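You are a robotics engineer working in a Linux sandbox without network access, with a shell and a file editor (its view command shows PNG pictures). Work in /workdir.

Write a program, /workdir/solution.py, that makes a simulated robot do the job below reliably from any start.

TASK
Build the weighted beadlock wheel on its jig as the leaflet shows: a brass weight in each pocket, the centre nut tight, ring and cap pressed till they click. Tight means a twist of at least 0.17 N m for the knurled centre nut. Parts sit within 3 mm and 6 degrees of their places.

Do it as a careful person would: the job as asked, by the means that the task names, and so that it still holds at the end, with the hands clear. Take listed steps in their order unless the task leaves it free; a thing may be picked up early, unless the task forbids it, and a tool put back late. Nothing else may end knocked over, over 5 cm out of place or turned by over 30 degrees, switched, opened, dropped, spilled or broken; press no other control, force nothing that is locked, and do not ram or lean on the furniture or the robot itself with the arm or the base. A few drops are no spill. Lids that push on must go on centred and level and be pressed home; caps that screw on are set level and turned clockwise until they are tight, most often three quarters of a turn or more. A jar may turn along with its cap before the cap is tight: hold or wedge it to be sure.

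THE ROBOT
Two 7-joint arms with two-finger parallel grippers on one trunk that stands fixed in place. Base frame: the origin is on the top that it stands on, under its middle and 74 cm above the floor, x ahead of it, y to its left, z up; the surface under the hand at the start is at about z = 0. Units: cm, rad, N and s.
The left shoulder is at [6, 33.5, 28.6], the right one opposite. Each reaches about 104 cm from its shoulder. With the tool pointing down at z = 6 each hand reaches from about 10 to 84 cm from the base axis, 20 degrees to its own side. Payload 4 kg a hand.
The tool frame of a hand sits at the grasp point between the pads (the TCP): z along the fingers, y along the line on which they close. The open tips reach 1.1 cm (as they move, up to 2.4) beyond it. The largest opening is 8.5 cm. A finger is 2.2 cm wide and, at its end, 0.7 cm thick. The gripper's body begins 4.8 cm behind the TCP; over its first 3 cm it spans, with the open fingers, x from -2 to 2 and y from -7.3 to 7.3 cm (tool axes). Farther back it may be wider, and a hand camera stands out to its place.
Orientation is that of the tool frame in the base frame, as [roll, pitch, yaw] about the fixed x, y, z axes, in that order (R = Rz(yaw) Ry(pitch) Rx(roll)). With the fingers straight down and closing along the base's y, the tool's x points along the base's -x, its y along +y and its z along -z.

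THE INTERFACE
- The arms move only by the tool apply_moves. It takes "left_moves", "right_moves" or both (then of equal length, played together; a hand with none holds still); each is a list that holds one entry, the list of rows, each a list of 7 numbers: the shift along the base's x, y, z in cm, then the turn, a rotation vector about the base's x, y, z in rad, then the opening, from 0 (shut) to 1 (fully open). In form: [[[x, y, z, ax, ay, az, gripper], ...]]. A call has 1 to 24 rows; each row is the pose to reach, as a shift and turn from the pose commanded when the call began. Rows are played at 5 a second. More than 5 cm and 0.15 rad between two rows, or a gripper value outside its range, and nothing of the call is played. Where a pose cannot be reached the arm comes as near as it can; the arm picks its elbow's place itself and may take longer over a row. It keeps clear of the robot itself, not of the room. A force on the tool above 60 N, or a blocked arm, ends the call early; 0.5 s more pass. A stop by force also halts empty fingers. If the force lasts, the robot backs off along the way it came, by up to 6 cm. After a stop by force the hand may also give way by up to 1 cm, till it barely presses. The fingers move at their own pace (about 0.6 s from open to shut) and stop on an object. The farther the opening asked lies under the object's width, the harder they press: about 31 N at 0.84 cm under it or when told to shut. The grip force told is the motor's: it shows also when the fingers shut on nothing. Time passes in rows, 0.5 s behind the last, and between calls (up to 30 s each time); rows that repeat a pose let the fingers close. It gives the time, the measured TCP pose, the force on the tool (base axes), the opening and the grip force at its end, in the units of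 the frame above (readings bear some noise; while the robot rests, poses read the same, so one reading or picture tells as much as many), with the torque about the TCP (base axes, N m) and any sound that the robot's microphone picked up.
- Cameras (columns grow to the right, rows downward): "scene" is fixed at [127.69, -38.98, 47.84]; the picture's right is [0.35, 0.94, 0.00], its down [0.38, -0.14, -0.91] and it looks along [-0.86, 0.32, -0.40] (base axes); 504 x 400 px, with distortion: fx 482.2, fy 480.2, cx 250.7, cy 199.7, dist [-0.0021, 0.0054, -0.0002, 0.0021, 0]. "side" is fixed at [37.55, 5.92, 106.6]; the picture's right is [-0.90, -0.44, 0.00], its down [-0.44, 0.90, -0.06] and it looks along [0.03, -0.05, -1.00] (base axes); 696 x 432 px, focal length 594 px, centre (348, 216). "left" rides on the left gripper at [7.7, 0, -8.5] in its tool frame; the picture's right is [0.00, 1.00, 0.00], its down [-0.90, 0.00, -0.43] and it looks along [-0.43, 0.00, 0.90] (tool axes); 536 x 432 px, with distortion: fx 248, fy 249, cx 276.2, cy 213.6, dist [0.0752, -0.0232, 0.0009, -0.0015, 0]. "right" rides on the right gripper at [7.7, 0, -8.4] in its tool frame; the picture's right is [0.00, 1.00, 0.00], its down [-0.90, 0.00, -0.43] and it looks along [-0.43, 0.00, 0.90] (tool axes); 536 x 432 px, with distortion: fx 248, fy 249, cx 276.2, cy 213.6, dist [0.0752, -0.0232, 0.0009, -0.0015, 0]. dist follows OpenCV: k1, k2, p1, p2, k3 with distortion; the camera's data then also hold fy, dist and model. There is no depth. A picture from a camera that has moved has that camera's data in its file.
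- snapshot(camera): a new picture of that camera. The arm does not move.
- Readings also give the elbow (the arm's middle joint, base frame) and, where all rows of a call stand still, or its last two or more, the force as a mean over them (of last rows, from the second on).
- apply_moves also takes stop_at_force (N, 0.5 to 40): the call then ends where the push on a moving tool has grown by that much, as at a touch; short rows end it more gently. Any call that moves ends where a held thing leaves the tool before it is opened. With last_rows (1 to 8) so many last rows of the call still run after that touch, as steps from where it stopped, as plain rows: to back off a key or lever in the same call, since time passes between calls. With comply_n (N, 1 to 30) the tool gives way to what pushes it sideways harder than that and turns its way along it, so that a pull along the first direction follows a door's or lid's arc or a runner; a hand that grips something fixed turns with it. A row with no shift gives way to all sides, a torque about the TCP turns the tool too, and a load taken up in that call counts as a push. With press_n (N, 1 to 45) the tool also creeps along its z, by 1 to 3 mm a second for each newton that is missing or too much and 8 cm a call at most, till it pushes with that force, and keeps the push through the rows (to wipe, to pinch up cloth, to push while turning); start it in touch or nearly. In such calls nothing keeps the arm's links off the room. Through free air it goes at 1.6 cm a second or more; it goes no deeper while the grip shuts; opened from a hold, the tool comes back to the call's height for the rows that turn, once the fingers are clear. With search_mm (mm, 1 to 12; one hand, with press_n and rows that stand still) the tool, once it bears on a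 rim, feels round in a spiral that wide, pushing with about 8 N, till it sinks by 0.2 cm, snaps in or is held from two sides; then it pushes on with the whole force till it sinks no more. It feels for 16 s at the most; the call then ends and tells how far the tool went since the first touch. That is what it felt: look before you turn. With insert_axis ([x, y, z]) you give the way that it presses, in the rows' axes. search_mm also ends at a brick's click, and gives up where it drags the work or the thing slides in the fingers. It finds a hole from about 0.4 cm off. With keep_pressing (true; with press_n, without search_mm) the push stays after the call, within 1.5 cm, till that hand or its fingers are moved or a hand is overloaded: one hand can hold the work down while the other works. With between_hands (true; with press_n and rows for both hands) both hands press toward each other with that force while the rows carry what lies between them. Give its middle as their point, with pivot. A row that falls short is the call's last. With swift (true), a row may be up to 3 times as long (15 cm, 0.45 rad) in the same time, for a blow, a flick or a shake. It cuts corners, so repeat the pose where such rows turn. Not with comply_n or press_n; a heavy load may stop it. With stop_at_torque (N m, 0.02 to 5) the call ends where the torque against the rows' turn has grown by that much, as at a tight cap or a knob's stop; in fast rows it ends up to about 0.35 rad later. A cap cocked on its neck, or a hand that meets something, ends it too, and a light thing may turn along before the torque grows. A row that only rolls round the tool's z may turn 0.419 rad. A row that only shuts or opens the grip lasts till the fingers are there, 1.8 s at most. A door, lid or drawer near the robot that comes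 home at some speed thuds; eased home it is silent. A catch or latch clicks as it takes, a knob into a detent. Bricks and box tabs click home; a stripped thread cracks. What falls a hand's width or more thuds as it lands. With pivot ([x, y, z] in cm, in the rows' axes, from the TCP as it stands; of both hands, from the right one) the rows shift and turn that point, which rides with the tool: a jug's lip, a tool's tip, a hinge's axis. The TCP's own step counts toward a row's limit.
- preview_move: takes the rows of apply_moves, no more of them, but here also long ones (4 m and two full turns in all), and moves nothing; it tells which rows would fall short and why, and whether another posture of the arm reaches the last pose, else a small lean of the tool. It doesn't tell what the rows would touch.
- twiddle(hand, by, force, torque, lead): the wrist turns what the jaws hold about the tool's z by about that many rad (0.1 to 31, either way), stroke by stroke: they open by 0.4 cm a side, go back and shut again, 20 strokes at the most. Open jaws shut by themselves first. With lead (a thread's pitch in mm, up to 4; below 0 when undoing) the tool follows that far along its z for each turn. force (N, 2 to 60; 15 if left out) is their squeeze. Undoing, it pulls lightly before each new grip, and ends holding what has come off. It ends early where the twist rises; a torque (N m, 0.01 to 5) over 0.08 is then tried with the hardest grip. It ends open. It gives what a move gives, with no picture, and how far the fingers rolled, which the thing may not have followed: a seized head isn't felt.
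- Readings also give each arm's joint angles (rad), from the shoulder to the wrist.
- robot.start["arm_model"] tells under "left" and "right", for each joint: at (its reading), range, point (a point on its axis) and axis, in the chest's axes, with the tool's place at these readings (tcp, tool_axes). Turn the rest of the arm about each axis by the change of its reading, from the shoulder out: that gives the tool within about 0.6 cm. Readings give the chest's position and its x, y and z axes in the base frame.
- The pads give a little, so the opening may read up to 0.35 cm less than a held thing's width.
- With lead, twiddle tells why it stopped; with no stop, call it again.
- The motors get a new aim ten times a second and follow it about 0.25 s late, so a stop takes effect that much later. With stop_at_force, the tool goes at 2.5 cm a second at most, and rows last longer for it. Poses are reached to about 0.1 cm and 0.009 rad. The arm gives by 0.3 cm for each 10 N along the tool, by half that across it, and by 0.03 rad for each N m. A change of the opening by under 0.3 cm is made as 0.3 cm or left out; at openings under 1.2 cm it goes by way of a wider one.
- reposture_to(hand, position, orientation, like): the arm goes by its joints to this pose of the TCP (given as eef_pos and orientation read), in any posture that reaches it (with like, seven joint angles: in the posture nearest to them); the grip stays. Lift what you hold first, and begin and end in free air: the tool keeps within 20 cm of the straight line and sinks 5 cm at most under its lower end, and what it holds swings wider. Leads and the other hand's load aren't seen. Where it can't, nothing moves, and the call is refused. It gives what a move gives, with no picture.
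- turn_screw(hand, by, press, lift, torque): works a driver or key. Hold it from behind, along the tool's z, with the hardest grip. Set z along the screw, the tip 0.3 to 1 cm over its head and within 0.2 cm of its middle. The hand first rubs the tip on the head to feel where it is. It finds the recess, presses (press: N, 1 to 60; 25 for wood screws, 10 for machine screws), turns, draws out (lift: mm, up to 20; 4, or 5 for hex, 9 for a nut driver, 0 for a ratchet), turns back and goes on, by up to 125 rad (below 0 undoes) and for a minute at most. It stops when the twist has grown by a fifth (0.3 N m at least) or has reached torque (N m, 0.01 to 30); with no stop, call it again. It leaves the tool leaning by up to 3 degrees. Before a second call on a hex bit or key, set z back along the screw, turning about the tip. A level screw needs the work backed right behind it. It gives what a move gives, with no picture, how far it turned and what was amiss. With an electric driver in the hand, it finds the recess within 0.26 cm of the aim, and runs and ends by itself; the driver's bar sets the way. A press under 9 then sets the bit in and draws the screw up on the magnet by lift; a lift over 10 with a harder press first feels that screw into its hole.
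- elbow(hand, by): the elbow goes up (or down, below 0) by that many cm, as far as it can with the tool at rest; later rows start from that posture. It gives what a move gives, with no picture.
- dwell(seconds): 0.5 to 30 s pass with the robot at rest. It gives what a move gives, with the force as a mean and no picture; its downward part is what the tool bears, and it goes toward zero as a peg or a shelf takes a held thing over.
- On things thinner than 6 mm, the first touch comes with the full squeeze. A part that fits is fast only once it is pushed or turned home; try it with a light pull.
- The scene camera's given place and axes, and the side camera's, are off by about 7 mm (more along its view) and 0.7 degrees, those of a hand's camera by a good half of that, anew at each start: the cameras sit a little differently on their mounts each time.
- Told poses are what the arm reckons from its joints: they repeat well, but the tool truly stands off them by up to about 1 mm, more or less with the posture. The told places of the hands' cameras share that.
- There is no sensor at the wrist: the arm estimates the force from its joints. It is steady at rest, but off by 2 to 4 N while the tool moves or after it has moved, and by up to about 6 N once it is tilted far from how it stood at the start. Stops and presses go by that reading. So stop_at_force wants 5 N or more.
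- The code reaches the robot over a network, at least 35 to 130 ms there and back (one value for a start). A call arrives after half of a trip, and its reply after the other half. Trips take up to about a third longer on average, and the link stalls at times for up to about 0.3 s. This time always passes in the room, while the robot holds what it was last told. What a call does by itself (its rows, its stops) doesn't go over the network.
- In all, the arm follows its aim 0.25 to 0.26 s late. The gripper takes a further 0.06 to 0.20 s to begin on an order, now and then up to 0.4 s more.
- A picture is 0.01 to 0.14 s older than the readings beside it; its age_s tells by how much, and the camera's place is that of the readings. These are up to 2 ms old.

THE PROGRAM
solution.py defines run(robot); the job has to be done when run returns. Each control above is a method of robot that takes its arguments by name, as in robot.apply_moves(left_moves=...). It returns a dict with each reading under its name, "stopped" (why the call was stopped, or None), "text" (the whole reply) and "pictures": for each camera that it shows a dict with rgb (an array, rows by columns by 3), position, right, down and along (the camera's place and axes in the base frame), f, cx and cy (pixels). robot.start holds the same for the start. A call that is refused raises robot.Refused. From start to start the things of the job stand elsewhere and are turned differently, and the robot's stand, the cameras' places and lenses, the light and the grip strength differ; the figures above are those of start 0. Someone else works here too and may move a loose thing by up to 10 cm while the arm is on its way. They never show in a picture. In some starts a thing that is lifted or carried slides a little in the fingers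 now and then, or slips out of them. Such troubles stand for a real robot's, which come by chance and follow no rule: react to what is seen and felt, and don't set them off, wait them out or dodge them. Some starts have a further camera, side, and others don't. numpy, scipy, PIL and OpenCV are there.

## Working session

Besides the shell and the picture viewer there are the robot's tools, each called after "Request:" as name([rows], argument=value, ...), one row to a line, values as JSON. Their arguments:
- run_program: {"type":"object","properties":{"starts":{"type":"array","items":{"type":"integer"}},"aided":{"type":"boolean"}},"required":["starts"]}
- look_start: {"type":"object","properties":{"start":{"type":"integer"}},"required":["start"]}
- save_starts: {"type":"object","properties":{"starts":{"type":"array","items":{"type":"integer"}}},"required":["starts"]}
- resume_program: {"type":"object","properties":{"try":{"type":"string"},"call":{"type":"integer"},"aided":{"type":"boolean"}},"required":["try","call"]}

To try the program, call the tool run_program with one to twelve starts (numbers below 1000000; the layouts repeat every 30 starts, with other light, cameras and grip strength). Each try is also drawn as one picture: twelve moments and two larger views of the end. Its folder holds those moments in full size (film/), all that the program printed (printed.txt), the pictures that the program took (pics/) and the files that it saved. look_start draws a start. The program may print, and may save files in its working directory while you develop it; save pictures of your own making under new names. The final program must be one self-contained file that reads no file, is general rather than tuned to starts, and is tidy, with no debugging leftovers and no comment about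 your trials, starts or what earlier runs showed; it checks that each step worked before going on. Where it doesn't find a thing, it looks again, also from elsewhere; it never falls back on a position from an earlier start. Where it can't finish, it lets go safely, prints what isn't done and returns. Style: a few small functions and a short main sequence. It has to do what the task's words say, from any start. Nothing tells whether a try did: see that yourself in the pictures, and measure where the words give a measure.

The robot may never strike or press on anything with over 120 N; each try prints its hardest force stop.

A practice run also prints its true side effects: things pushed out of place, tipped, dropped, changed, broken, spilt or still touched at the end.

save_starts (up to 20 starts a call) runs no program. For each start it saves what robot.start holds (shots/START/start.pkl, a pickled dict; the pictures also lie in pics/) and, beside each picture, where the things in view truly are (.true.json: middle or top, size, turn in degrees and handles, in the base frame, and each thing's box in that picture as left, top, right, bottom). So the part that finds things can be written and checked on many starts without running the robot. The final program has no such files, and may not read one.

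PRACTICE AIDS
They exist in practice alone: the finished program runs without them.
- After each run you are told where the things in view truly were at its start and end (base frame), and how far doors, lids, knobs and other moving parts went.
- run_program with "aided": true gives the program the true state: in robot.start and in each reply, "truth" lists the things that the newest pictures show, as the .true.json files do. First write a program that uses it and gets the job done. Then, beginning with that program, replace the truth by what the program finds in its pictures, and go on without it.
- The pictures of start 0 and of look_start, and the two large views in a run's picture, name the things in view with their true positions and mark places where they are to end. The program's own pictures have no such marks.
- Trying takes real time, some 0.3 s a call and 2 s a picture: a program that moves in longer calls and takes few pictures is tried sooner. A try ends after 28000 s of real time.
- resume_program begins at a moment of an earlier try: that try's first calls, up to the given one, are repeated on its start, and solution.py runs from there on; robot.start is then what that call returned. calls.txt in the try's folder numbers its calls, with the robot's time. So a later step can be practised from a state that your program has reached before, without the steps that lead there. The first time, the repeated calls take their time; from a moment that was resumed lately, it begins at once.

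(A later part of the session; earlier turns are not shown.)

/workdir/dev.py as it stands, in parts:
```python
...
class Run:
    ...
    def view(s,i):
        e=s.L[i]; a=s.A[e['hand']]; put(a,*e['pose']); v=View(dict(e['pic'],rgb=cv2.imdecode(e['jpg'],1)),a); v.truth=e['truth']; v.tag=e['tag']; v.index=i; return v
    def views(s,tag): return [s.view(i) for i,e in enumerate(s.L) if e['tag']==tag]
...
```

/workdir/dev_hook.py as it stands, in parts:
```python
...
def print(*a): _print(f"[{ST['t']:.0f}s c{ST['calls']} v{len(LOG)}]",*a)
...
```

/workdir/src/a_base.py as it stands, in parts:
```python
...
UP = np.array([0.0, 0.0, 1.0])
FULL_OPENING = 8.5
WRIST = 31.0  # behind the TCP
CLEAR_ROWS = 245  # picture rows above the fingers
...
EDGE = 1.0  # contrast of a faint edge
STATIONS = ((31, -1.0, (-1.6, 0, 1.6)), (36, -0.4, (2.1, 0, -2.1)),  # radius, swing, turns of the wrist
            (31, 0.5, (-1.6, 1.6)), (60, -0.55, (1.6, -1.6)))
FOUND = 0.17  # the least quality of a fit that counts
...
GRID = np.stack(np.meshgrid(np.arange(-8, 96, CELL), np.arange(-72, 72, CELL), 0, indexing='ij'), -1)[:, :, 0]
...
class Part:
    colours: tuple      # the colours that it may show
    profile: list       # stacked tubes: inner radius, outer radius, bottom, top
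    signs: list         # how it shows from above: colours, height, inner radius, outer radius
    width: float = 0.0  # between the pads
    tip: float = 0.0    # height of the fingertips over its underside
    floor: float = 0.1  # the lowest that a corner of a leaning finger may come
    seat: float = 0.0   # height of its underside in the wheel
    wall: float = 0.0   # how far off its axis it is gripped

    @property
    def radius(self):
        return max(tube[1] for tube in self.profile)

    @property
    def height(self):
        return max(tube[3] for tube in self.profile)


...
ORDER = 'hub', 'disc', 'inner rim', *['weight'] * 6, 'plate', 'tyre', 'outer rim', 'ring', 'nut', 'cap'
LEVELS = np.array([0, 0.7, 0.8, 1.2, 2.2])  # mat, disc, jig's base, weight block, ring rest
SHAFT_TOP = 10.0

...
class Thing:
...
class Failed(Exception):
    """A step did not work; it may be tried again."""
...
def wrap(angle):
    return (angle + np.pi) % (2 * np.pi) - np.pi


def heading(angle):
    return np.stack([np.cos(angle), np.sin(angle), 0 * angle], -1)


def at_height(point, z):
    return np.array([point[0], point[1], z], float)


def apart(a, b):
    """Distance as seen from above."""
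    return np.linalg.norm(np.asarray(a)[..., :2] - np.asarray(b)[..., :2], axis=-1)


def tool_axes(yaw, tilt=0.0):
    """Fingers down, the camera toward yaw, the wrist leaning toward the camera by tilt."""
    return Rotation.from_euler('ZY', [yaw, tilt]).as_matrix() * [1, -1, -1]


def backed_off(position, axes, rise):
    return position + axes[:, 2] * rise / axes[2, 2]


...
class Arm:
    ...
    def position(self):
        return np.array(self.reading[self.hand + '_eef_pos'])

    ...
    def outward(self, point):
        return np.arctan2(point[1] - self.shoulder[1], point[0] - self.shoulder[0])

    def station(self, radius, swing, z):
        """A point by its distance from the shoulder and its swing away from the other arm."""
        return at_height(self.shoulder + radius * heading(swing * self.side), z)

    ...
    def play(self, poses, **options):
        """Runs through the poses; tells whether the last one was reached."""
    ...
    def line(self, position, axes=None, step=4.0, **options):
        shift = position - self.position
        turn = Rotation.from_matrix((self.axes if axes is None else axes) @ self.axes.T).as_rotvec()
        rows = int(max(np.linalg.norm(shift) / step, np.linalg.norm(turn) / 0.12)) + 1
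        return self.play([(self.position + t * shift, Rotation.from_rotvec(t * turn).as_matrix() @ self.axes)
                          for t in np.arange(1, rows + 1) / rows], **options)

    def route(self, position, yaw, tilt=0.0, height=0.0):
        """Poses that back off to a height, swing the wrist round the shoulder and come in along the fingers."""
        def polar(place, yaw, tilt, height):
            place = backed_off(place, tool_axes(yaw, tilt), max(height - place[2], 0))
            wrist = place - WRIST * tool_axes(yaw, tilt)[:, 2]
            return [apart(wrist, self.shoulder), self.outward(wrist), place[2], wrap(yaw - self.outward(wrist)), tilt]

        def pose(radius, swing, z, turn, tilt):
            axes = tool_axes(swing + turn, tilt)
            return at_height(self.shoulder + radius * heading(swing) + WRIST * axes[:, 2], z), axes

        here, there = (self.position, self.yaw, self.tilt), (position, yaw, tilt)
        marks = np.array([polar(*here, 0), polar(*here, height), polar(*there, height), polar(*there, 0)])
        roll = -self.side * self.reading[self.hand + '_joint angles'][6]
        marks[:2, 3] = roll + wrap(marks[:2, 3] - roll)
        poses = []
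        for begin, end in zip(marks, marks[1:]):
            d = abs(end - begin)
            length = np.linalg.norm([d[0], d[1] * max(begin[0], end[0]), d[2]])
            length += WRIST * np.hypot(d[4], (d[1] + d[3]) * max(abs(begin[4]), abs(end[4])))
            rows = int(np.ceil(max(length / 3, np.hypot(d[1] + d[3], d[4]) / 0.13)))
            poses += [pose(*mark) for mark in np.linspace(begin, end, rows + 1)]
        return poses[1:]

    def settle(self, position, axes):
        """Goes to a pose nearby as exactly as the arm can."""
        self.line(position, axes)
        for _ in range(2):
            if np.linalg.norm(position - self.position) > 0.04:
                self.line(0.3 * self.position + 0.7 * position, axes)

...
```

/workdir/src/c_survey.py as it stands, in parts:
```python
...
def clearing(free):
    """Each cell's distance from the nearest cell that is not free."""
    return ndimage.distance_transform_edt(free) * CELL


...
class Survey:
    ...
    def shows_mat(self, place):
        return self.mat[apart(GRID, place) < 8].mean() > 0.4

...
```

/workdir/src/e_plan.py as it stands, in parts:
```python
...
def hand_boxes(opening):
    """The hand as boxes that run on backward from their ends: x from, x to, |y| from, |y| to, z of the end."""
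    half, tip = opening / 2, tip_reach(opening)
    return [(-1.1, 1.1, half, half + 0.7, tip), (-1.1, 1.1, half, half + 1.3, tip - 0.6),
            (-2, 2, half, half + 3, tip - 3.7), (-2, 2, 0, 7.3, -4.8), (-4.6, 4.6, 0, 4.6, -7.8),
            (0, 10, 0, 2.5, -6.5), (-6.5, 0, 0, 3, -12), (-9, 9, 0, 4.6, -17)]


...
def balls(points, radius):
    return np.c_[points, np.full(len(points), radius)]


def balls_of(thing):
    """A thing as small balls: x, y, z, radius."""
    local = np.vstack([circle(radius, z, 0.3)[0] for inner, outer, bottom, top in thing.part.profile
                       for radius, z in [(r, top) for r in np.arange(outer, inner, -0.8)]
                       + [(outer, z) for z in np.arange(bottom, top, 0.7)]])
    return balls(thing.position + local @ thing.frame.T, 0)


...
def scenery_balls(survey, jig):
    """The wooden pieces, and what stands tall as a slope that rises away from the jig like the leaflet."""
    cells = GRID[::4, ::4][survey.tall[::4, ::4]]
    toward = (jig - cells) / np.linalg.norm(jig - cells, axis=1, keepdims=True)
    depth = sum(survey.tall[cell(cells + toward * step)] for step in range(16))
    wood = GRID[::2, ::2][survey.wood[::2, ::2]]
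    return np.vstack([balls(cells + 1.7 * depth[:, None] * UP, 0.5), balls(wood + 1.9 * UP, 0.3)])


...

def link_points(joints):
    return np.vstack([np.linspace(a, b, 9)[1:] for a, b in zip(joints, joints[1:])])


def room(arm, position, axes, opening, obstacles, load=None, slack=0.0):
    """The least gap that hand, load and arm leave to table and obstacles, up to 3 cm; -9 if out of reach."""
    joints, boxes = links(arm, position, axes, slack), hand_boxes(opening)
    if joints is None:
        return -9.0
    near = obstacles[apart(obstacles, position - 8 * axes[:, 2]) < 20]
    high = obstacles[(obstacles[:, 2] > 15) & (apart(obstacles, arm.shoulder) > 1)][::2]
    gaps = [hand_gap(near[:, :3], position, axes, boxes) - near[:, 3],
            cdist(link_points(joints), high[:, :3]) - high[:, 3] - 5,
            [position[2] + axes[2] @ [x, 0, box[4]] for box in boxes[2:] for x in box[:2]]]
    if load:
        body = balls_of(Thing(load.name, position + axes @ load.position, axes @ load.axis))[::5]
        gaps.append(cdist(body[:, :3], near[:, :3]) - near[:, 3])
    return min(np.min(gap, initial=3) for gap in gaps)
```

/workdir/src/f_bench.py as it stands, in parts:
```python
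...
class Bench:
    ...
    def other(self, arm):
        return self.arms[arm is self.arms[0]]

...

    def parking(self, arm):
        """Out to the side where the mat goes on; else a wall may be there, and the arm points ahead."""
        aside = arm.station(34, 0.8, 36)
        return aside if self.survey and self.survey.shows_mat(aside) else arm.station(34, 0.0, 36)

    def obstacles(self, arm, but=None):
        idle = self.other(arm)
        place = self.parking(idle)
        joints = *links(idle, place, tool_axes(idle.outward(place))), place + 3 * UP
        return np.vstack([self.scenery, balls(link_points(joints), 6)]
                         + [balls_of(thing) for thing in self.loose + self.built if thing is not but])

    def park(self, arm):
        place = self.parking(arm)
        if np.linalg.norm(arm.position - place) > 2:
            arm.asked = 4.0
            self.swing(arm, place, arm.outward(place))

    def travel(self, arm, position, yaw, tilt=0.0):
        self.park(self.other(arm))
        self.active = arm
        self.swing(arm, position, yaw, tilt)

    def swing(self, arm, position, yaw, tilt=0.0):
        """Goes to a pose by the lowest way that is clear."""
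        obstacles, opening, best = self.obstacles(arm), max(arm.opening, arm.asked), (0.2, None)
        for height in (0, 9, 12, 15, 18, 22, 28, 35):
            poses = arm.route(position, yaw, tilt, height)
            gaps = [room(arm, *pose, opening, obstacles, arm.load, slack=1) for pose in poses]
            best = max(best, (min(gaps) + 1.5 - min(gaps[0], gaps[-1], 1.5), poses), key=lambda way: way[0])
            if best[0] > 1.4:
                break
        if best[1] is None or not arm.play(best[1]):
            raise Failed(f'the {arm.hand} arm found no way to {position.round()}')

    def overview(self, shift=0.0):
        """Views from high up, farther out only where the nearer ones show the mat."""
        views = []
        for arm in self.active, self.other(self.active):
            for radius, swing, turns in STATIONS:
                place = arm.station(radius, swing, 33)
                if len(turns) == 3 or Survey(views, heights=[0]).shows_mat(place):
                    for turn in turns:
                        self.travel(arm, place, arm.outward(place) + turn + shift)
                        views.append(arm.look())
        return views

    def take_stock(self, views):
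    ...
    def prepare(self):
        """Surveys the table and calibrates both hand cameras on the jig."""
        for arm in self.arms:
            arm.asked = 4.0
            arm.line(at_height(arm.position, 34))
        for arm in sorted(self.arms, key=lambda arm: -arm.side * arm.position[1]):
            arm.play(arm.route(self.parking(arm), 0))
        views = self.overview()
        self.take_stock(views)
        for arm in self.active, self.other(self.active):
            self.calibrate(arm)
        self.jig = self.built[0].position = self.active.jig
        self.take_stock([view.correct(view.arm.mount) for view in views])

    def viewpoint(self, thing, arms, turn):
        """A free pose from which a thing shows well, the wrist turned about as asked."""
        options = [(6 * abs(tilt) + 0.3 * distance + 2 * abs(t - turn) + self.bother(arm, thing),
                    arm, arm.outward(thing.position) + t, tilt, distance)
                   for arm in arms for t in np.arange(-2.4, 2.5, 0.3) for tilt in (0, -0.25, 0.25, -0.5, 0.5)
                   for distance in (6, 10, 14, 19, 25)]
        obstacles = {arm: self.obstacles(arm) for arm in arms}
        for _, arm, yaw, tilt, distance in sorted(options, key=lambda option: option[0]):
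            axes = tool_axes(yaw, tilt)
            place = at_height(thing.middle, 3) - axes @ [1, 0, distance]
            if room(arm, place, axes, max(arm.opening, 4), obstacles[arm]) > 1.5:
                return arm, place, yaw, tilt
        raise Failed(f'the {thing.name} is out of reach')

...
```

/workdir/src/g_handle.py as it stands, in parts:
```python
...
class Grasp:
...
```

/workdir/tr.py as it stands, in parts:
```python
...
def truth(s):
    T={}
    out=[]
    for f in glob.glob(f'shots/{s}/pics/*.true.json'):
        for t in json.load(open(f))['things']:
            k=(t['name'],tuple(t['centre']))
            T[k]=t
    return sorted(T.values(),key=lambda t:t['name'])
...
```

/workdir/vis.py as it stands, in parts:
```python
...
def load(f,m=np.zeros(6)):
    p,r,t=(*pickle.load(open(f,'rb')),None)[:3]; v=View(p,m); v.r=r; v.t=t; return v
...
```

```bash
cd /workdir && ls runs | tail -8; for s in 35 38; do echo "=== $s"; grep -v '^\[[^]]*\]     ~' runs/021_start$s/log.txt | cut -c1-210 | tail -32; done
```

```text
020_start25
020_start30
020_start54
020_start7
021_start25
021_start31
021_start35
021_start38
=== 35
[367s c200 v57]   inspect weight[ 23.43 -11.91] -> weight[ 23.5  -11.91   0.  ] q0.52 err[0.   0.09 0.  ]
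[379s c209 v58]   picked right rel0.4 tilt0 off0 gap1.1 o1.08 load weight[-0.03  0.    3.77] ax[ 0.  0. -1.] q0.00
[382s c211 v59]   inhand weight[31.82 -4.05  8.  ] q0.34 d[ 0.09 -0.   -0.41] ax[-0.02  0.  ] err[-0.05 -0.   -0.01] o1.08
[386s c214 v59]   lower True [ 0.07 -0.06 -0.09]
[391s c218 v60]   pockets phase -26.0 empty 4 true [34.0]
[391s c218 v60] == weight
[400s c222 v62]   inspect weight[34.   2.5] -> weight[33.89  2.61  0.  ] q0.52 err[-0.01  0.01  0.  ]
[410s c230 v63]   picked right rel0.5 tilt0 off0 gap1.1 o1.08 load weight[0.01 0.   3.82] ax[-0.01 -0.   -1.  ] q0.00
[412s c232 v64]   inhand weight[30.31 -3.56  7.51] q0.43 d[-0.12 -0.    0.1 ] ax[ 0.03 -0.  ] err[ 0.   -0.05  0.01] T1 o1.08
[417s c236 v64]   lower True [-0.03 -0.06 -0.15]
[421s c240 v65]   pockets phase -24.5 empty 3 true [35.0]
[421s c240 v65] == weight
[430s c244 v67]   inspect weight[46.5  10.25] -> weight[46.52 10.17  0.  ] q0.50 err[-0.08 -0.03  0.  ]
[440s c252 v68]   picked right rel0.0 tilt0 off0 gap1.1 o1.08 load weight[-0.03  0.    3.81] ax[ 0. -0. -1.] q0.00
[445s c254 v69]   inhand weight[28.92 -4.33  7.65] ax[-0.05  0.02  1.  ] q0.32 d[ 0.1  -0.   -0.14] ax[ 0.06 -0.  ] err[0.11 0.02 0.01] o1.08
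[469s c260 v69]   lower True [ 0.03  0.38 -0.18]
[475s c264 v70]   pockets phase -27.5 empty 2 true [33.0]
[475s c264 v70] == weight
[483s c268 v72]   inspect weight[49.62 15.64] -> weight[49.63 15.65  0.  ] q0.50 err[-0.07  0.05  0.  ]
[493s c275 v73]   picked right rel0.0 tilt0 off0 gap1.1 o1.08 load weight[0.02 0.   3.85] ax[-0. -0. -1.] q0.00
[497s c277 v74]   inhand weight[29.13 -5.97  7.53] ax[-0.04 -0.03  1.  ] q0.31 d[-0.13 -0.   -0.03] ax[-0.05 -0.  ] err[-0.07  0.    0.  ] T1 o1.08
[503s c281 v74]   lower True [ 0.06  0.04 -0.18]
[507s c285 v75]   pockets phase -27.5 empty 1 true [32.0]
[507s c285 v75] == weight
[511s c287 v76] Trying again: the right arm found no way to [17. 21.  9.].
[511s c287 v76] == weight
[512s c289 v77] Trying again: the right arm found no way to [17. 21.  9.].
[512s c289 v77] == weight
[514s c291 v78] Trying again: the right arm found no way to [17. 21.  9.].
[514s c291 v78] == weight
[516s c293 v79] Stopped, as the right arm found no way to [17. 21.  9.]. Not done: weight, plate, tyre, outer rim, ring, nut, cap.
[526s c295 v79] wall 732 cpu 20
=== 38
[450s c236 v60]   pockets phase -22.5 empty 4 true [38.0]
[450s c236 v60] == weight
[458s c240 v62]   inspect weight[39.99  2.28] -> weight[39.95  2.3   0.  ] q0.50 err[ 0.05 -0.1   0.  ]
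[469s c249 v63]   picked right rel0.0 tilt0 off0 gap1.1 o1.08 load weight[-0.    0.    3.85] ax[ 0. -0. -1.] q0.00
[472s c251 v64]   inhand weight[30.48 11.34  7.44] ax[-0.01  0.05  1.  ] q0.31 d[-0.12  0.    0.06] ax[ 0.06 -0.  ] err[ 0.07 -0.15  0.  ] o1.08
[476s c253 v64]   lower True [-0.06  0.   -0.1 ]
[481s c257 v65]   pockets phase -22.0 empty 3 true [38.0]
[481s c257 v65] == weight
[498s c263 v67]   inspect weight[33. 21.] -> weight[32.88 20.96  0.  ] q0.40 err[-0.12  0.06  0.  ]
[510s c272 v68]   picked left rel0.0 tilt0 off0 gap1.1 o1.08 load weight[-0.04  0.    3.85] ax[ 0. -0. -1.] q0.00
[513s c274 v69]   inhand weight[29.31 10.49  8.12] q0.24 d[ 0.34 -0.   -0.51] ax[ 0.04 -0.  ] err[-0.2   0.12  0.01] o1.08
[516s c276 v69]   lower True [-0.05  0.05 -0.2 ]
[520s c280 v70]   pockets phase -21.0 empty 2 true [39.0]
[520s c280 v70] == weight
[529s c284 v72]   inspect weight[32.59 27.58] -> weight[32.6  27.59  0.  ] q0.43 err[-0.1  -0.01  0.  ]
[540s c293 v73]   picked left rel0.0 tilt0 off0 gap1.1 o1.08 load weight[0.   0.   3.92] ax[ 0.    0.01 -1.  ] q0.00
[545s c295 v74]   inhand weight[28.57  8.57  8.55] ax[0.04 0.05 1.  ] q0.26 d[ 0.75  0.   -0.92] ax[-0.06  0.01] err[0.14 0.14 0.03] o1.08
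[559s c301 v74]   lower True [-0.07  0.35 -0.15]
[563s c305 v75]   pockets phase -26.5 empty 1 true [34.0]
[563s c305 v75] == weight
[571s c309 v77]   inspect weight[23.79 24.35] -> weight[23.78 24.31  0.  ] q0.44 err[-0.12  0.01  0.  ]
[571s c309 v77] Trying again: the weight cannot be gripped where it is.
[571s c309 v77] == weight
[578s c313 v79]   inspect weight[23.78 24.31] -> weight[23.79 24.32  0.  ] q0.44 err[-0.11  0.02  0.  ]
[578s c313 v79] Trying again: the weight cannot be gripped where it is.
[578s c313 v79] == weight
[584s c317 v81]   inspect weight[23.79 24.32] -> weight[23.78 24.33  0.  ] q0.45 err[-0.12  0.03  0.  ]
[584s c317 v81] Trying again: the weight cannot be gripped where it is.
[584s c317 v81] == weight
[591s c321 v83]   inspect weight[23.78 24.33] -> weight[23.78 24.33  0.  ] q0.46 err[-0.12  0.03  0.  ]
[591s c321 v83] Stopped, as the weight cannot be gripped where it is. Not done: weight, plate, tyre, outer rim, ring, nut, cap.
[599s c323 v83] wall 776 cpu 24
```

```bash
cd /workdir && cat tr.py; python3 -c "
from tr import truth
import numpy as np
for s in (8,):
    for t in truth(s): print(t)
" | cut -c1-220; nproc; free -g
```

```text
import json,glob,pickle
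def truth(s):
    T={}
    out=[]
    for f in glob.glob(f'shots/{s}/pics/*.true.json'):
        for t in json.load(open(f))['things']:
            k=(t['name'],tuple(t['centre']))
            T[k]=t
    return sorted(T.values(),key=lambda t:t['name'])
if __name__=='__main__':
  for s in range(30):
    d=pickle.load(open(f'shots/{s}/start.pkl','rb'))
    print('==',s,list(d['pictures']),d['left_eef_pos'],d['right_eef_pos'], d['pictures']['scene']['position'])
    print('; '.join(f"{t['name'].split()[-1] if 'rim' not in t['name'] else t['name'].split()[-2]} {t['centre']}"+(f" {t['size']}" if t['name']!='brass weight' else '')+(f" T{t['tilt']}" if t['tilt'] else '') for t in truth(s)))
{'name': 'beadlock ring', 'centre': [40.1, -16.4, 2.5], 'size': [5.7, 5.7, 0.5], 'yaw': -81.0, 'tilt': 0, 'foot_top_z': [2.2, 2.7]}
{'name': 'brass disc', 'centre': [10.1, -20.4, 0.4], 'size': [5.0, 5.0, 0.7], 'yaw': 51.0, 'tilt': 0, 'foot_top_z': [0.0, 0.7]}
{'name': 'brass weight', 'centre': [24.7, 44.5, 1.1], 'size': [1.1, 1.1, 2.2], 'yaw': 66.0, 'tilt': 0, 'foot_top_z': [0.0, 2.2]}
{'name': 'brass weight', 'centre': [39.9, 2.4, 1.1], 'size': [1.1, 1.1, 2.2], 'yaw': -12.0, 'tilt': 0, 'foot_top_z': [0.0, 2.2], 'box': [21, 100, 48, 112]}
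{'name': 'brass weight', 'centre': [32.7, 27.6, 1.1], 'size': [1.1, 1.1, 2.2], 'yaw': -114.0, 'tilt': 0, 'foot_top_z': [0.0, 2.2], 'box': [252, 21, 264, 39]}
{'name': 'brass weight', 'centre': [34.9, -1.1, 1.1], 'size': [1.1, 1.1, 2.2], 'yaw': -173.0, 'tilt': 0, 'foot_top_z': [0.0, 2.2]}
{'name': 'brass weight', 'centre': [23.9, 24.3, 1.1], 'size': [1.1, 1.1, 2.2], 'yaw': -147.0, 'tilt': 0, 'foot_top_z': [0.0, 2.2]}
{'name': 'brass weight', 'centre': [33.0, 20.9, 1.1], 'size': [1.1, 1.1, 2.2], 'yaw': 91.0, 'tilt': 0, 'foot_top_z': [0.0, 2.2], 'box': [184, 24, 202, 42]}
{'name': 'hex hub', 'centre': [51.6, -23.8, 3.9], 'size': [2.4, 2.4, 7.8], 'yaw': -70.0, 'tilt': 0, 'foot_top_z': [0.0, 7.8]}
{'name': 'hub cap', 'centre': [47.4, -13.6, 0.6], 'size': [2.3, 2.3, 1.1], 'yaw': 32.0, 'tilt': 0, 'foot_top_z': [0.0, 1.1]}
{'name': 'inner rim', 'centre': [35.0, 46.1, 0.9], 'size': [5.7, 5.7, 1.8], 'yaw': -71.0, 'tilt': 0, 'foot_top_z': [0.0, 1.8], 'box': [403, 21, 466, 86]}
{'name': 'knurled centre nut', 'centre': [26.4, -12.3, 0.8], 'size': [2.4, 2.4, 1.5], 'yaw': 160.0, 'tilt': 0, 'foot_top_z': [0.0, 1.5]}
{'name': 'retaining plate', 'centre': [17.6, 41.0, 0.6], 'size': [4.6, 4.6, 1.1], 'yaw': 40.0, 'tilt': 0, 'foot_top_z': [0.0, 1.1]}
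{'name': 'ring rest', 'centre': [39.4, -12.3, 1.1], 'size': [15.6, 4.8, 2.2], 'yaw': -81.0, 'tilt': 0, 'foot_top_z': [0.0, 2.2]}
{'name': 'spoked outer rim', 'centre': [26.2, 2.7, 0.6], 'size': [5.7, 5.7, 1.2], 'yaw': -153.0, 'tilt': 0, 'foot_top_z': [0.0, 1.3]}
{'name': 'trail tyre', 'centre': [41.9, 30.5, 1.9], 'size': [10.8, 10.8, 3.8], 'yaw': -87.0, 'tilt': 0, 'foot_top_z': [0.0, 3.8], 'box': [237, 72, 336, 178]}
2
               total        used        free      shared  buff/cache   available
Mem:               3           0           3           0           0           3
Swap:              0           0           0
```

```bash
cd /workdir && ls runs | sed 's/_start/ /' | awk '{a[$1]=a[$1]" "$2} END{for(k in a) print k":"a[k]}' | sort; ls runs/018_start*/ | head -20; ls; du -sh runs
```

```text
002: 1
004: 4
005: 8
006: 8
007: 8
008: 8
009: 8
010: 8
011: 5
012: 5
013: 5
014: 5
015: 5
016: 5
017: 0 24
018: 0 11 16 17 24 25 3 7
019: 0 24
020: 25 30 54 7
021: 25 31 35 38
runs/018_start0/:
calls.txt
film
film.png
log.txt
pics
printed.txt
solution.py
survey.pkl

runs/018_start11/:
calls.txt
film
film.png
log.txt
pics
printed.txt
solution.py
survey.pkl

cam.py
dev.py
dev_collect.py
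dev_hook.py
ex1.py
ex2.py
ex3.py
ex4.py
ex5.py
ex6.py
ex7.py
ex7a.py
ex8.py
lib0.py
lib1.py
mount8_left.npy
mount8_right.npy
pics
runs
shots
solution.py
src
start0
t1.py
t_cal.py
t_col.py
t_det.py
t_fit.py
t_geo.py
t_mast.py
t_ov.py
t_prof.py
tr.py
vis.py
965M	runs
```

```bash
cd /workdir && head -c 1500 runs/021_start25/calls.txt; echo; grep -n "reach" runs/021_start25/log.txt | cut -c1-420; cat > t_way.py <<'E'
from dev import *
R=Run('runs/021_start38'); B=R.B
V=R.views('survey'); B.take_stock(V); B.jig=R.A['left'].jig
for a in B.arms: print(a.hand,B.parking(a))
print(len(V))
im=np.zeros(GRID.shape,np.uint8); S=B.survey
im[S.mat]=(160,110,60); im[S.tall]=(0,0,200); im[S.wood]=(0,200,200)
cv2.imwrite('pics/a.png',im[::-1,::-1])
w=Thing('weight',np.array([23.78,24.33,0]))
B.loose=[w]
for a in B.arms:
    o=B.obstacles(a,but=w)
    for tilt in (0,0.2,0.35,0.5):
      print(a.hand,tilt,np.array([room(a,Grasp(a,a.outward(w.position)+t,tilt,0,1,1.1).position(w),tool_axes(a.outward(w.position)+t,tilt),2.2,o) for t in np.arange(-2.4,2.5,0.4)]))
E
python3 t_way.py
```

```text
1 0.8 s apply_moves
2 2.2 s apply_moves
3 7.6 s apply_moves
4 8.8 s apply_moves
5 14.2 s apply_moves
6 15.4 s apply_moves
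7 20.4 s apply_moves
8 20.5 s snapshot
9 24.2 s apply_moves
10 24.3 s snapshot
11 27.9 s apply_moves
12 28.0 s snapshot
13 30.9 s apply_moves
14 30.9 s snapshot
15 35.4 s apply_moves
16 35.5 s snapshot
17 40.0 s apply_moves
18 40.0 s snapshot
19 43.5 s apply_moves
20 43.6 s snapshot
21 49.1 s apply_moves
22 50.3 s apply_moves
23 50.4 s snapshot
24 55.1 s apply_moves
25 60.1 s apply_moves
26 60.2 s snapshot
27 63.8 s apply_moves
28 64.0 s snapshot
29 67.6 s apply_moves
30 67.7 s snapshot
31 70.5 s apply_moves
32 70.6 s snapshot
33 75.0 s apply_moves
34 75.1 s snapshot
35 79.6 s apply_moves
36 79.7 s snapshot
37 83.5 s apply_moves
38 83.6 s snapshot
39 89.1 s apply_moves
40 90.3 s apply_moves
41 90.4 s snapshot
42 96.3 s apply_moves
43 101.8 s apply_moves
44 106.4 s apply_moves
45 106.5 s snapshot
46 108.2 s apply_moves
47 108.3 s snapshot
48 112.2 s apply_moves
49 112.3 s snapshot
50 114.1 s apply_moves
51 114.2 s snapshot
52 117.7 s apply_moves
53 117.8 s snapshot
54 119.6 s apply_moves
55 119.7 s snapshot
56 123.2 s apply_moves
57 123.3 s snapshot
58 124.9 s apply_moves
59 125.0 s snapshot
60 130.7 s apply_moves
61 133.9 s apply_moves
62 139.3 s apply_moves
63 141.5 s apply_moves
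64 147.0 s apply_moves
65 149.0 s apply_moves

3:[142s c63 v24]     ~  r  [28.4, -7.14, 12.43] F [-0.9, 0.5, -0.5] ['right hand out of reach, approached as far as the arm can: row 7 (row 7: joint 1, 7 at its end (1 is at the shoulder); short by 1.6 cm and 0.017 rad)'] [3.06, -0.819, 1.733, 2.15, 0.963, 1.07, -3.065]
left [29.69 57.59 36.  ]
right [ 29.69 -57.59  36.  ]
16
left 0 [-9. -9. -9. -9. -9. -9. -9. -9. -9. -9. -9. -9. -9.]
left 0.2 [-9.   -9.   -9.   -9.   -9.   -0.64 -0.56 -0.58 -9.   -9.   -9.   -9.   -9.  ]
left 0.35 [-9.   -9.   -9.   -0.54 -0.63 -0.61 -0.56 -0.54 -0.45 -0.56 -9.   -9.   -9.  ]
left 0.5 [-9.   -9.   -9.   -0.49 -0.59 -0.59 -0.56 -0.54 -0.36 -0.48 -9.   -9.   -9.  ]
right 0 [-0.59 -0.63 -0.59 -0.51 -0.38 -0.61 -0.62 -0.56 -0.58 -0.65 -0.61 -0.48 -0.42]
right 0.2 [-0.59 -0.63 -0.59 -0.51 -0.52 -0.61 -0.62 -4.89 -8.02 -8.03 -5.54 -0.77 -0.42]
right 0.35 [-0.59 -0.61 -0.59 -0.51 -0.38 -0.61 -1.48 -7.88 -8.09 -8.25 -7.69 -1.74 -0.36]
right 0.5 [-0.59 -0.59 -0.57 -0.51 -9.   -9.   -9.   -9.   -9.   -7.9  -7.45 -1.99 -0.33]
```

View /workdir/pics/a.png

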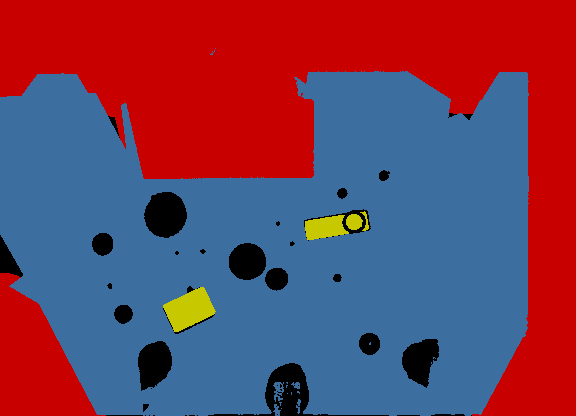

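```bash
cd /workdir && python3 - <<'E'
from tr import truth
import numpy as np
for s in range(30):
    T=truth(s)
    b=[t for t in T if t['name']=='weight block']; r=[t for t in T if t['name']=='ring rest']
    w=[t for t in T if t['name']=='brass weight']
    print(s,[ (t['size'],t['foot_top_z']) for t in b],[t['size'] for t in r],'wz',[t['foot_top_z'][0] for t in w],'ring',[t['foot_top_z'][0] for t in T if t['name']=='beadlock ring'],len(T))
E
python3 - <<'E'
import pickle,numpy as np
np.set_printoptions(precision=2,suppress=True,linewidth=200)
d=pickle.load(open('/workdir/shots/0/start.pkl','rb'))
for h in ('left','right'):
    m=d['arm_model'][h]
    print(h,{k:v for k,v in m.items() if k!='joints'})
    for j in m['joints']: print('  ',j)
E
```

```text
0 [] [] wz [0.0, 0.0, 0.0, 0.0, 0.0, 0.8] ring [2.2] 16
1 [] [] wz [0.0, 0.0, 0.0, 0.0, 0.0, 0.0] ring [2.2] 16
2 [] [] wz [0.0, 0.0, 0.0, 0.0, 0.0, 0.0] ring [2.2] 16
3 [] [] wz [0.8, 0.0, 0.0, 0.0, 0.0, 0.0] ring [2.2] 16
4 [] [] wz [0.0, 0.0, 0.0, 0.0, 0.0, 0.0] ring [2.2] 16
5 [] [] wz [0.0, 0.0, 0.0, 0.8, 0.0, 0.0] ring [2.2] 16
6 [] [[15.6, 4.8, 2.2]] wz [0.8, 0.0, 0.0, 0.8, 0.0, 0.0] ring [2.2] 16
7 [] [] wz [0.0, 0.0, 0.0, 0.0, 0.0, 0.0] ring [2.2] 16
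8 [] [[15.6, 4.8, 2.2]] wz [0.0, 0.0, 0.0, 0.0, 0.0, 0.0] ring [2.2] 16
9 [] [] wz [0.0, 0.0, 0.0, 0.7, 0.0, 0.0] ring [2.2] 16
10 [] [] wz [0.0, 0.0, 0.0, 0.8, 0.0, 0.0] ring [2.2] 16
11 [([11.2, 7.6, 1.2], [0.0, 1.2])] [] wz [0.0, 0.0, 0.0, 0.0, -0.1, 0.0] ring [2.2] 16
12 [] [[15.6, 4.8, 2.2]] wz [0.0, 0.0, 0.0, 0.0, 0.0, 0.8] ring [2.2] 16
13 [] [[15.6, 4.8, 2.2]] wz [0.0, 0.0, 0.0, 0.0, 0.0, 0.0] ring [2.2] 16
14 [] [] wz [0.0, 0.0, 0.0, 0.0, 0.0, 0.0] ring [2.2] 16
15 [] [] wz [0.0, 0.0, 0.0, 0.0, 0.8, 0.0] ring [2.2] 16
16 [] [] wz [0.0, 0.0, 0.0, 0.8, 0.0, 0.0] ring [2.2] 16
17 [] [] wz [0.7, 0.8, 0.0, 0.0, 0.0, 0.0] ring [2.2] 16
18 [] [[15.6, 4.8, 2.2]] wz [0.0, 0.0, 0.0, 0.0, 0.0, 0.0] ring [2.2] 16
19 [] [[15.6, 4.8, 2.2]] wz [0.0, 0.0, 0.0, 0.0, 0.0, 0.0] ring [2.2] 16
20 [([11.2, 7.6, 1.2], [0.0, 1.2])] [] wz [0.0, 0.8, 0.0, 0.0, 0.0, 0.0] ring [2.2] 16
21 [] [] wz [0.8, 0.0, 0.0, 0.0, 0.0, 0.0] ring [2.2] 16
22 [] [[15.6, 4.8, 2.2]] wz [0.0, 0.0, 0.0, 0.0, 0.0, 0.7] ring [2.2] 16
23 [] [] wz [0.0, 0.0, 0.0, 0.0, 0.0, 0.0] ring [2.2] 16
24 [] [] wz [0.0, -0.1, 0.0, 0.0, 0.0, 0.0] ring [2.2] 16
25 [] [[15.6, 4.8, 2.2]] wz [0.0, 0.0, 0.0, 0.0, 0.0, 0.7] ring [2.2] 16
26 [] [] wz [0.0, 0.0, 0.0, 0.0, 0.0, 0.0] ring [2.2] 16
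27 [] [] wz [0.0, 0.0, 0.0, 0.0, 0.0, 0.0] ring [2.2] 16
28 [] [] wz [0.0, 0.8, 0.0, 0.0, 0.0, 0.0] ring [2.2] 16
29 [] [[15.6, 4.8, 2.2]] wz [0.8, 0.0, 0.0, 0.0, 0.8, 0.0] ring [2.2] 16
left {'at': [-0.01274, 0.25063, -0.49044, 1.67098, 0.12357, 1.2514, 2.63841], 'range': [[-3.05433, 3.05433], [-2.19911, 2.19911], [-3.05433, 3.05433], [0.03491, 2.53073], [-3.05433, 3.05433], [-2.04204, 2.04204], [-3.05433, 3.05433]], 'point': [[6.0, 33.0, -12.83], [5.99, 33.54, 0.0], [11.2, 34.24, 20.38], [16.14, 33.74, 40.84], [33.18, 23.63, 34.36], [41.98, 18.76, 31.02], [41.96, 18.75, 14.28]], 'axis': [[0.0, 0.0, -1.0], [-0.0127, 0.9999, 0.0], [0.248, 0.0031, 0.9688], [0.445, 0.8879, -0.1168], [0.8314, -0.4581, -0.3146], [0.4827, 0.8758, 0.0002], [-0.0004, 0.0005, -1.0]], 'slides': [False, False, False, False, False, False, False], 'tcp': [41.96, 18.76, 0.07], 'tool_axes': [[-1.0, 0.0004, 0.0004], [0.0004, 1.0, 0.0005], [-0.0004, 0.0005, -1.0]]}Traceback (most recent call last):
  File "<stdin>", line 7, in <module>
KeyError: 'joints'
```

```bash
cd /workdir && cat > t_way.py <<'E'
from dev import *
R=Run('runs/021_start35'); B=R.B
V=R.views('survey'); B.take_stock(V); B.jig=R.A['left'].jig
print([ (t.name,t.position) for t in B.loose if t.name=='weight'])
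w=min([t for t in B.loose if t.name=='weight'],key=lambda t:apart(t.position,[17,21])); B.loose=[w]
v=R.view(78); a=R.A['right']; print(a.position,a.yaw,a.tilt)
for turn in (-1.2,1.2):
    arm,place,yaw,tilt=B.viewpoint(w,[a],turn); print(place,yaw,tilt)
    o=B.obstacles(a)
    for h in (0,12,22):
        P=a.route(place,yaw,tilt,h)
        print(h,np.array([room(a,*p,4,o,slack=1) for p in P]))
import pickle
for s in range(30):
    d=pickle.load(open(f'shots/{s}/start.pkl','rb'))
    print(s,[(round(apart(d[x.hand+'_eef_pos'],x.shoulder)),round(d[x.hand+'_eef_pos'][2]),round(x.side*x.outward(d[x.hand+'_eef_pos']),1),round(d[x.hand+'_joint angles'][6],1)) for x in B.arms],end='; ')
E
python3 t_way.py | sed 's/np.float64//g'
```

```text
[('weight', array([ 29., -14.,   0.])), ('weight', array([46.5 , 10.25,  0.  ])), ('weight', array([16.25, 21.  ,  0.  ])), ('weight', array([34. ,  2.5,  0. ])), ('weight', array([49.75, 15.75,  0.  ])), ('weight', array([30.  , -7.25,  0.  ]))]
[15.2  20.79  8.98] 0.1819979632763229 -0.004999999999999893
[15.27 20.82  9.  ] 0.18388927120799714 0
0 [2.07 2.16 2.16]
12 [2.07 2.07 2.07 2.16 2.16 2.16]
22 [2.07 2.07 2.07 2.07 2.07 2.07 2.16 2.16 2.16 2.16 2.16 2.16 2.16]
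[17.25 21.04  9.  ] 3.1838892712079954 0
0 [ 2.07  1.94  2.01  2.24  2.29  2.15  2.13  2.32  2.19  1.36  0.73  0.27 -0.05 -0.08 -0.18 -0.16  0.11  0.2   0.04  0.03  0.32  0.35  0.75  1.46  2.39  2.39]
12 [ 2.07  2.07  2.07  1.93  2.01  2.23  2.28  2.14  2.12  2.31  2.19  1.35  0.72  0.26 -0.06 -0.09 -0.19 -0.17  0.11  0.19  0.04  0.03  0.32  0.35  0.75  1.46  2.39  2.39  2.39]
22 [ 2.07  2.07  2.07  2.07  2.07  2.07  1.93  2.    2.21  2.26  2.12  2.09  2.28  2.15  1.31  0.69  0.23 -0.08 -0.03 -0.22 -0.2   0.08  0.17  0.02  0.01  0.31  0.42  0.88  1.63  2.59  2.59  2.59  2.39
  2.39  2.39  2.39]
0 [(39, 29, (-0.4), 2.6), (41, 30, (-0.4), 2.5)]; 1 [(49, 25, (-0.6), 2.4), (32, 33, (-0.2), 2.3)]; 2 [(40, 27, (-0.1), 2.2), (45, 33, (-0.5), 2.5)]; 3 [(44, 31, (-0.5), 2.4), (43, 30, (-0.2), 2.4)]; 4 [(45, 26, (-0.3), 2.5), (45, 32, (-0.5), 2.5)]; 5 [(41, 31, (-0.4), 2.5), (46, 30, (-0.3), 2.4)]; 6 [(39, 35, (-0.7), 2.4), (30, 34, (-0.1), 2.3)]; 7 [(40, 29, (-0.4), 2.6), (42, 27, (-0.5), 2.5)]; 8 [(40, 25, (-0.1), 2.4), (44, 26, (-0.5), 2.4)]; 9 [(40, 26, (-0.4), 2.5), (44, 31, (-0.2), 2.5)]; 10 [(37, 35, (-0.3), 2.8), (41, 35, (-0.4), 2.5)]; 11 [(41, 25, (-0.4), 2.4), (44, 32, (-0.2), 2.5)]; 12 [(41, 29, (-0.1), 2.5), (41, 34, (-0.4), 2.5)]; 13 [(46, 28, (-0.6), 2.4), (39, 32, (0.1), -2.6)]; 14 [(48, 28, (-0.6), 2.4), (42, 27, (0.2), -2.6)]; 15 [(54, 30, (-0.5), 2.5), (44, 31, (0.3), -2.5)]; 16 [(47, 24, (0.1), -2.7), (47, 26, (-0.6), 2.4)]; 17 [(41, 33, (-0.4), 2.5), (42, 34, (-0.2), 2.5)]; 18 [(42, 30, (-0.5), 2.6), (43, 30, (-0.2), 2.5)]; 19 [(44, 34, (0.1), -2.7), (43, 33, (-0.5), 2.4)]; 20 [(39, 28, (-0.4), 2.6), (43, 29, (-0.2), 2.4)]; 21 [(48, 26, (-0.6), 2.4), (41, 35, (-0.1), 2.5)]; 22 [(38, 35, (-0.7), 2.4), (33, 35, (-0.2), 2.3)]; 23 [(57, 28, (-0.8), 2.4), (44, 27,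 (0.5), -2.4)]; 24 [(60, 33, (-0.6), 2.5), (46, 25, (0.5), -2.4)]; 25 [(38, 35, (-0.6), 2.4), (33, 35, (-0.2), 2.3)]; 26 [(41, 35, (-0.4), 2.5), (44, 25, (-0.2), 2.4)]; 27 [(45, 26, (0.1), -2.8), (44, 32, (-0.5), 2.5)]; 28 [(40, 31, (-0.1), 2.6), (44, 30, (-0.5), 2.4)]; 29 [(47, 32, (-0.6), 2.5), (40, 25, (-0.1), 2.3)]; 
```

```bash
cd /workdir && cp -r src src_021 && python3 - <<'E'
import re
def sub(f,a,b,n=1):
    s=open(f).read(); assert s.count(a)>=1,(f,a); open(f,'w').write(s.replace(a,b) if n==0 else s.replace(a,b,n))
def between(f,a,b,new):
    s=open(f).read(); i=s.index(a); j=s.index(b,i) if b else len(s); open(f,'w').write(s[:i]+new+s[j:])
open('ed.py','w').write('''def sub(f,a,b,n=1):
    f='src/'+f+'.py' if '.' not in f else f
    s=open(f).read(); assert s.count(a)>=1,(f,a); open(f,'w').write(s.replace(a,b) if n==0 else s.replace(a,b,n))
def between(f,a,b,new):
    f='src/'+f+'.py' if '.' not in f else f
    s=open(f).read(); i=s.index(a); j=s.index(b,i) if b else len(s); open(f,'w').write(s[:i]+new+s[j:])
''')
from ed import *
sub('a_base','''STATIONS = ((31, -1.0, (-1.6, 0, 1.6)), (36, -0.4, (2.1, 0, -2.1)),  # radius, swing, turns of the wrist
            (31, 0.5, (-1.6, 1.6)), (60, -0.55, (1.6, -1.6)))''','''STATIONS = ((38, -1.0, (-2.0, 0, 2.0)), (38, -0.4, (2.2, 0, -2.2)),  # radius, swing, turns of the wrist
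            (38, 0.5, (-2.0, 1.6)), (60, -0.55, (1.6, -1.6)))''')
sub('a_base','LEVELS = np.array([0, 0.7, 0.8, 1.2, 2.2])  # mat, disc, jig\'s base, weight block, ring rest\n','')
sub('a_base','''    @property
    def yaw(self):''','''    @property
    def joints(self):
        return self.reading[self.hand + '_joint angles']

    @property
    def yaw(self):''')
between('a_base','    def route(','    def settle','''    def route(self, goal, height=0.0, origin=None):
        """Poses that back off to a height, swing the wrist round the shoulder and come in along the fingers.

        Goal and origin are each a position, a yaw and a tilt."""
        def polar(place, yaw, tilt, height):
            place = backed_off(place, tool_axes(yaw, tilt), max(height - place[2], 0))
            wrist = place - WRIST * tool_axes(yaw, tilt)[:, 2]
            return [apart(wrist, self.shoulder), self.outward(wrist), place[2], wrap(yaw - self.outward(wrist)), tilt]

        def pose(radius, swing, z, turn, tilt):
            axes = tool_axes(swing + turn, tilt)
            return at_height(self.shoulder + radius * heading(swing) + WRIST * axes[:, 2], z), axes

        roll = 0 if origin else -self.side * self.joints[6]
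        origin = origin or (self.position, self.yaw, self.tilt)
        marks = np.array([polar(*origin, 0), polar(*origin, height), polar(*goal, height), polar(*goal, 0)])
        marks[:2, 3] = roll + wrap(marks[:2, 3] - roll)
        poses = [pose(*marks[0])]
        for begin, end in zip(marks, marks[1:]):
            d = abs(end - begin)
            length = np.linalg.norm([d[0], d[1] * max(begin[0], end[0]), d[2]])
            length += WRIST * np.hypot(d[4], (d[1] + d[3]) * max(abs(begin[4]), abs(end[4])))
            rows = int(np.ceil(max(length / 3, np.hypot(d[1] + d[3], d[4]) / 0.13)))
            poses += [pose(*mark) for mark in np.linspace(begin, end, rows + 1)[1:]]
        return poses

''')
between('e_plan','    wood = GRID','def link_points','''    pieces, count = ndimage.label(ndimage.binary_fill_holes(survey.wood))
    broad = ndimage.maximum(clearing(pieces > 0), pieces, np.arange(count + 1)) > 3.1
    tops = GRID + np.where(broad[pieces], BLOCK_TOP, REST_TOP)[..., None] * UP
    wood = tops[::2, ::2][ndimage.binary_opening(pieces > 0, iterations=2)[::2, ::2]]
    return np.vstack([balls(cells + 1.7 * depth[:, None] * UP, 0.5), balls(wood - 0.3 * UP, 0.3)])


def links(arm, position, axes):
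    """Shoulder, elbow and wrist for a pose of the hand, and how far the arm is from the end of its easy reach."""
    wrist = position - WRIST * axes[:, 2]
    span = np.linalg.norm(wrist - arm.shoulder)
    along, hinge = (wrist - arm.shoulder) / span, heading(arm.outward(wrist) + np.pi / 2)
    share = min((UPPER_ARM ** 2 - FOREARM ** 2 + span ** 2) / (2 * span), UPPER_ARM)
    elbow = arm.shoulder + share * along + np.sqrt(UPPER_ARM ** 2 - share ** 2) * np.cross(along, hinge)
    ahead = (elbow - arm.shoulder) @ heading(arm.outward(wrist))
    bend = np.cross(wrist - elbow, axes[:, 2])
    twist = np.arctan2(np.linalg.norm(np.cross(bend, hinge)), bend @ hinge)
    roll = np.arctan2(bend @ axes[:, 0], -bend @ axes[:, 1])
    ease = apart(wrist, arm.shoulder) - 25.6, 71.5 - span, ahead / 2 - 3, 3.3 * (1.15 - twist), 1.25 * (2.5 - abs(roll))
    return (arm.shoulder, elbow, wrist), min(ease)


''')
sub('e_plan','''    joints, boxes = links(arm, position, axes, slack), hand_boxes(opening)
    if joints is None:''','''    (joints, ease), boxes = links(arm, position, axes), hand_boxes(opening)
    if ease < -slack:''')
open('src/e_plan.py','a').write('''

def clear_route(arm, goal, obstacles, opening, origin=None):
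    """The lowest route that keeps clear, but for where it leaves or nears a tight place; None if there is none."""
    routes = []
    for height in (0, 9, 12, 15, 18, 22, 28, 35):
        poses = arm.route(goal, height, origin)
        slack = max(1, 0.3 - links(arm, *poses[0])[1])
        gaps = np.array([room(arm, *pose, opening, obstacles, arm.load, slack) for pose in poses])
        rising = 0.2 * np.arange(len(gaps))
        tight = gaps[gaps < np.minimum(gaps[0] + rising, gaps[-1] + rising[::-1]) - 0.3]
        routes.append((tight.min(initial=3) if gaps.min() > -9 else -9, poses))
        if routes[-1][0] > 1.4:
            break
    gap, poses = max(routes, key=lambda route: route[0])
    return poses if gap > 0.8 else None
''')
sub('a_base','WRIST = 31.0  # behind the TCP','UPPER_ARM, FOREARM, WRIST = 42.1, 31.4, 31.0  # the last from wrist to TCP')
sub('a_base','SHAFT_TOP = 10.0','SHAFT_TOP, BLOCK_TOP, REST_TOP = 10.0, 1.2, 2.2')
between('f_bench','    def parking','    def overview','''    def parking(self, arm):
        """Out to the side where the mat goes on; else a wall may be there, and the arm points ahead."""
        swing = 0.7 if self.survey and self.survey.shows_mat(arm.station(34, 0.8, 0)) else 0.0
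        return arm.station(39, swing, 35), swing * arm.side, 0.0

    def obstacles(self, arm, but=None):
        idle = self.other(arm)
        place, yaw, _ = self.parking(idle)
        joints = *links(idle, place, tool_axes(yaw))[0], place + 3 * UP
        return np.vstack([self.scenery, balls(link_points(joints), 6)]
                         + [balls_of(thing) for thing in self.loose + self.built if thing is not but])

    def way(self, arm, *goal):
        """Poses that lead to a goal, by the parking place if need be; None if there is no way."""
        obstacles, opening, aside = self.obstacles(arm), max(arm.opening, arm.asked), self.parking(arm)
        if direct := clear_route(arm, goal, obstacles, opening):
            return direct
        onward = clear_route(arm, goal, obstacles, opening, origin=aside)
        back = onward and clear_route(arm, aside, obstacles, opening)
        return back and back + onward

    def swing(self, arm, position, yaw, tilt):
        poses = self.way(arm, position, yaw, tilt)
        if not poses or not arm.play(poses[1:]):
            raise Failed(f'the {arm.hand} arm found no way to {position.round()}')

    def park(self, arm):
        if np.linalg.norm(arm.position - self.parking(arm)[0]) > 2:
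            arm.asked = 4.0
            self.swing(arm, *self.parking(arm))

    def travel(self, arm, position, yaw, tilt=0.0):
        self.park(self.other(arm))
        self.active = arm
        self.swing(arm, position, yaw, tilt)

''')
sub('f_bench','''            arm.line(at_height(arm.position, 34))
        for arm in sorted(self.arms, key=lambda arm: -arm.side * arm.position[1]):
            arm.play(arm.route(self.parking(arm), 0))
''','''        for arm in sorted(self.arms, key=lambda arm: -arm.side * arm.position[1]):
            arm.play(arm.route(self.parking(arm), height=33 * (apart(arm.position, arm.shoulder) > 38)))
''')
sub('f_bench','''obstacles[arm]) > 1.5:
                return arm, place''','''obstacles[arm]) > 1.5 and self.way(arm, place, yaw, tilt):
                return arm, place''')
E
sed -n '/def prepare/,/def viewpoint/p' src/f_bench.py
```

```text
    def prepare(self):
        """Surveys the table and calibrates both hand cameras on the jig."""
        for arm in self.arms:
            arm.asked = 4.0
        for arm in sorted(self.arms, key=lambda arm: -arm.side * arm.position[1]):
            arm.play(arm.route(self.parking(arm), height=33 * (apart(arm.position, arm.shoulder) > 38)))
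        views = self.overview()
        self.take_stock(views)
        for arm in self.active, self.other(self.active):
            self.calibrate(arm)
        self.jig = self.built[0].position = self.active.jig
        self.take_stock([view.correct(view.arm.mount) for view in views])

    def viewpoint(self, thing, arms, turn):
```

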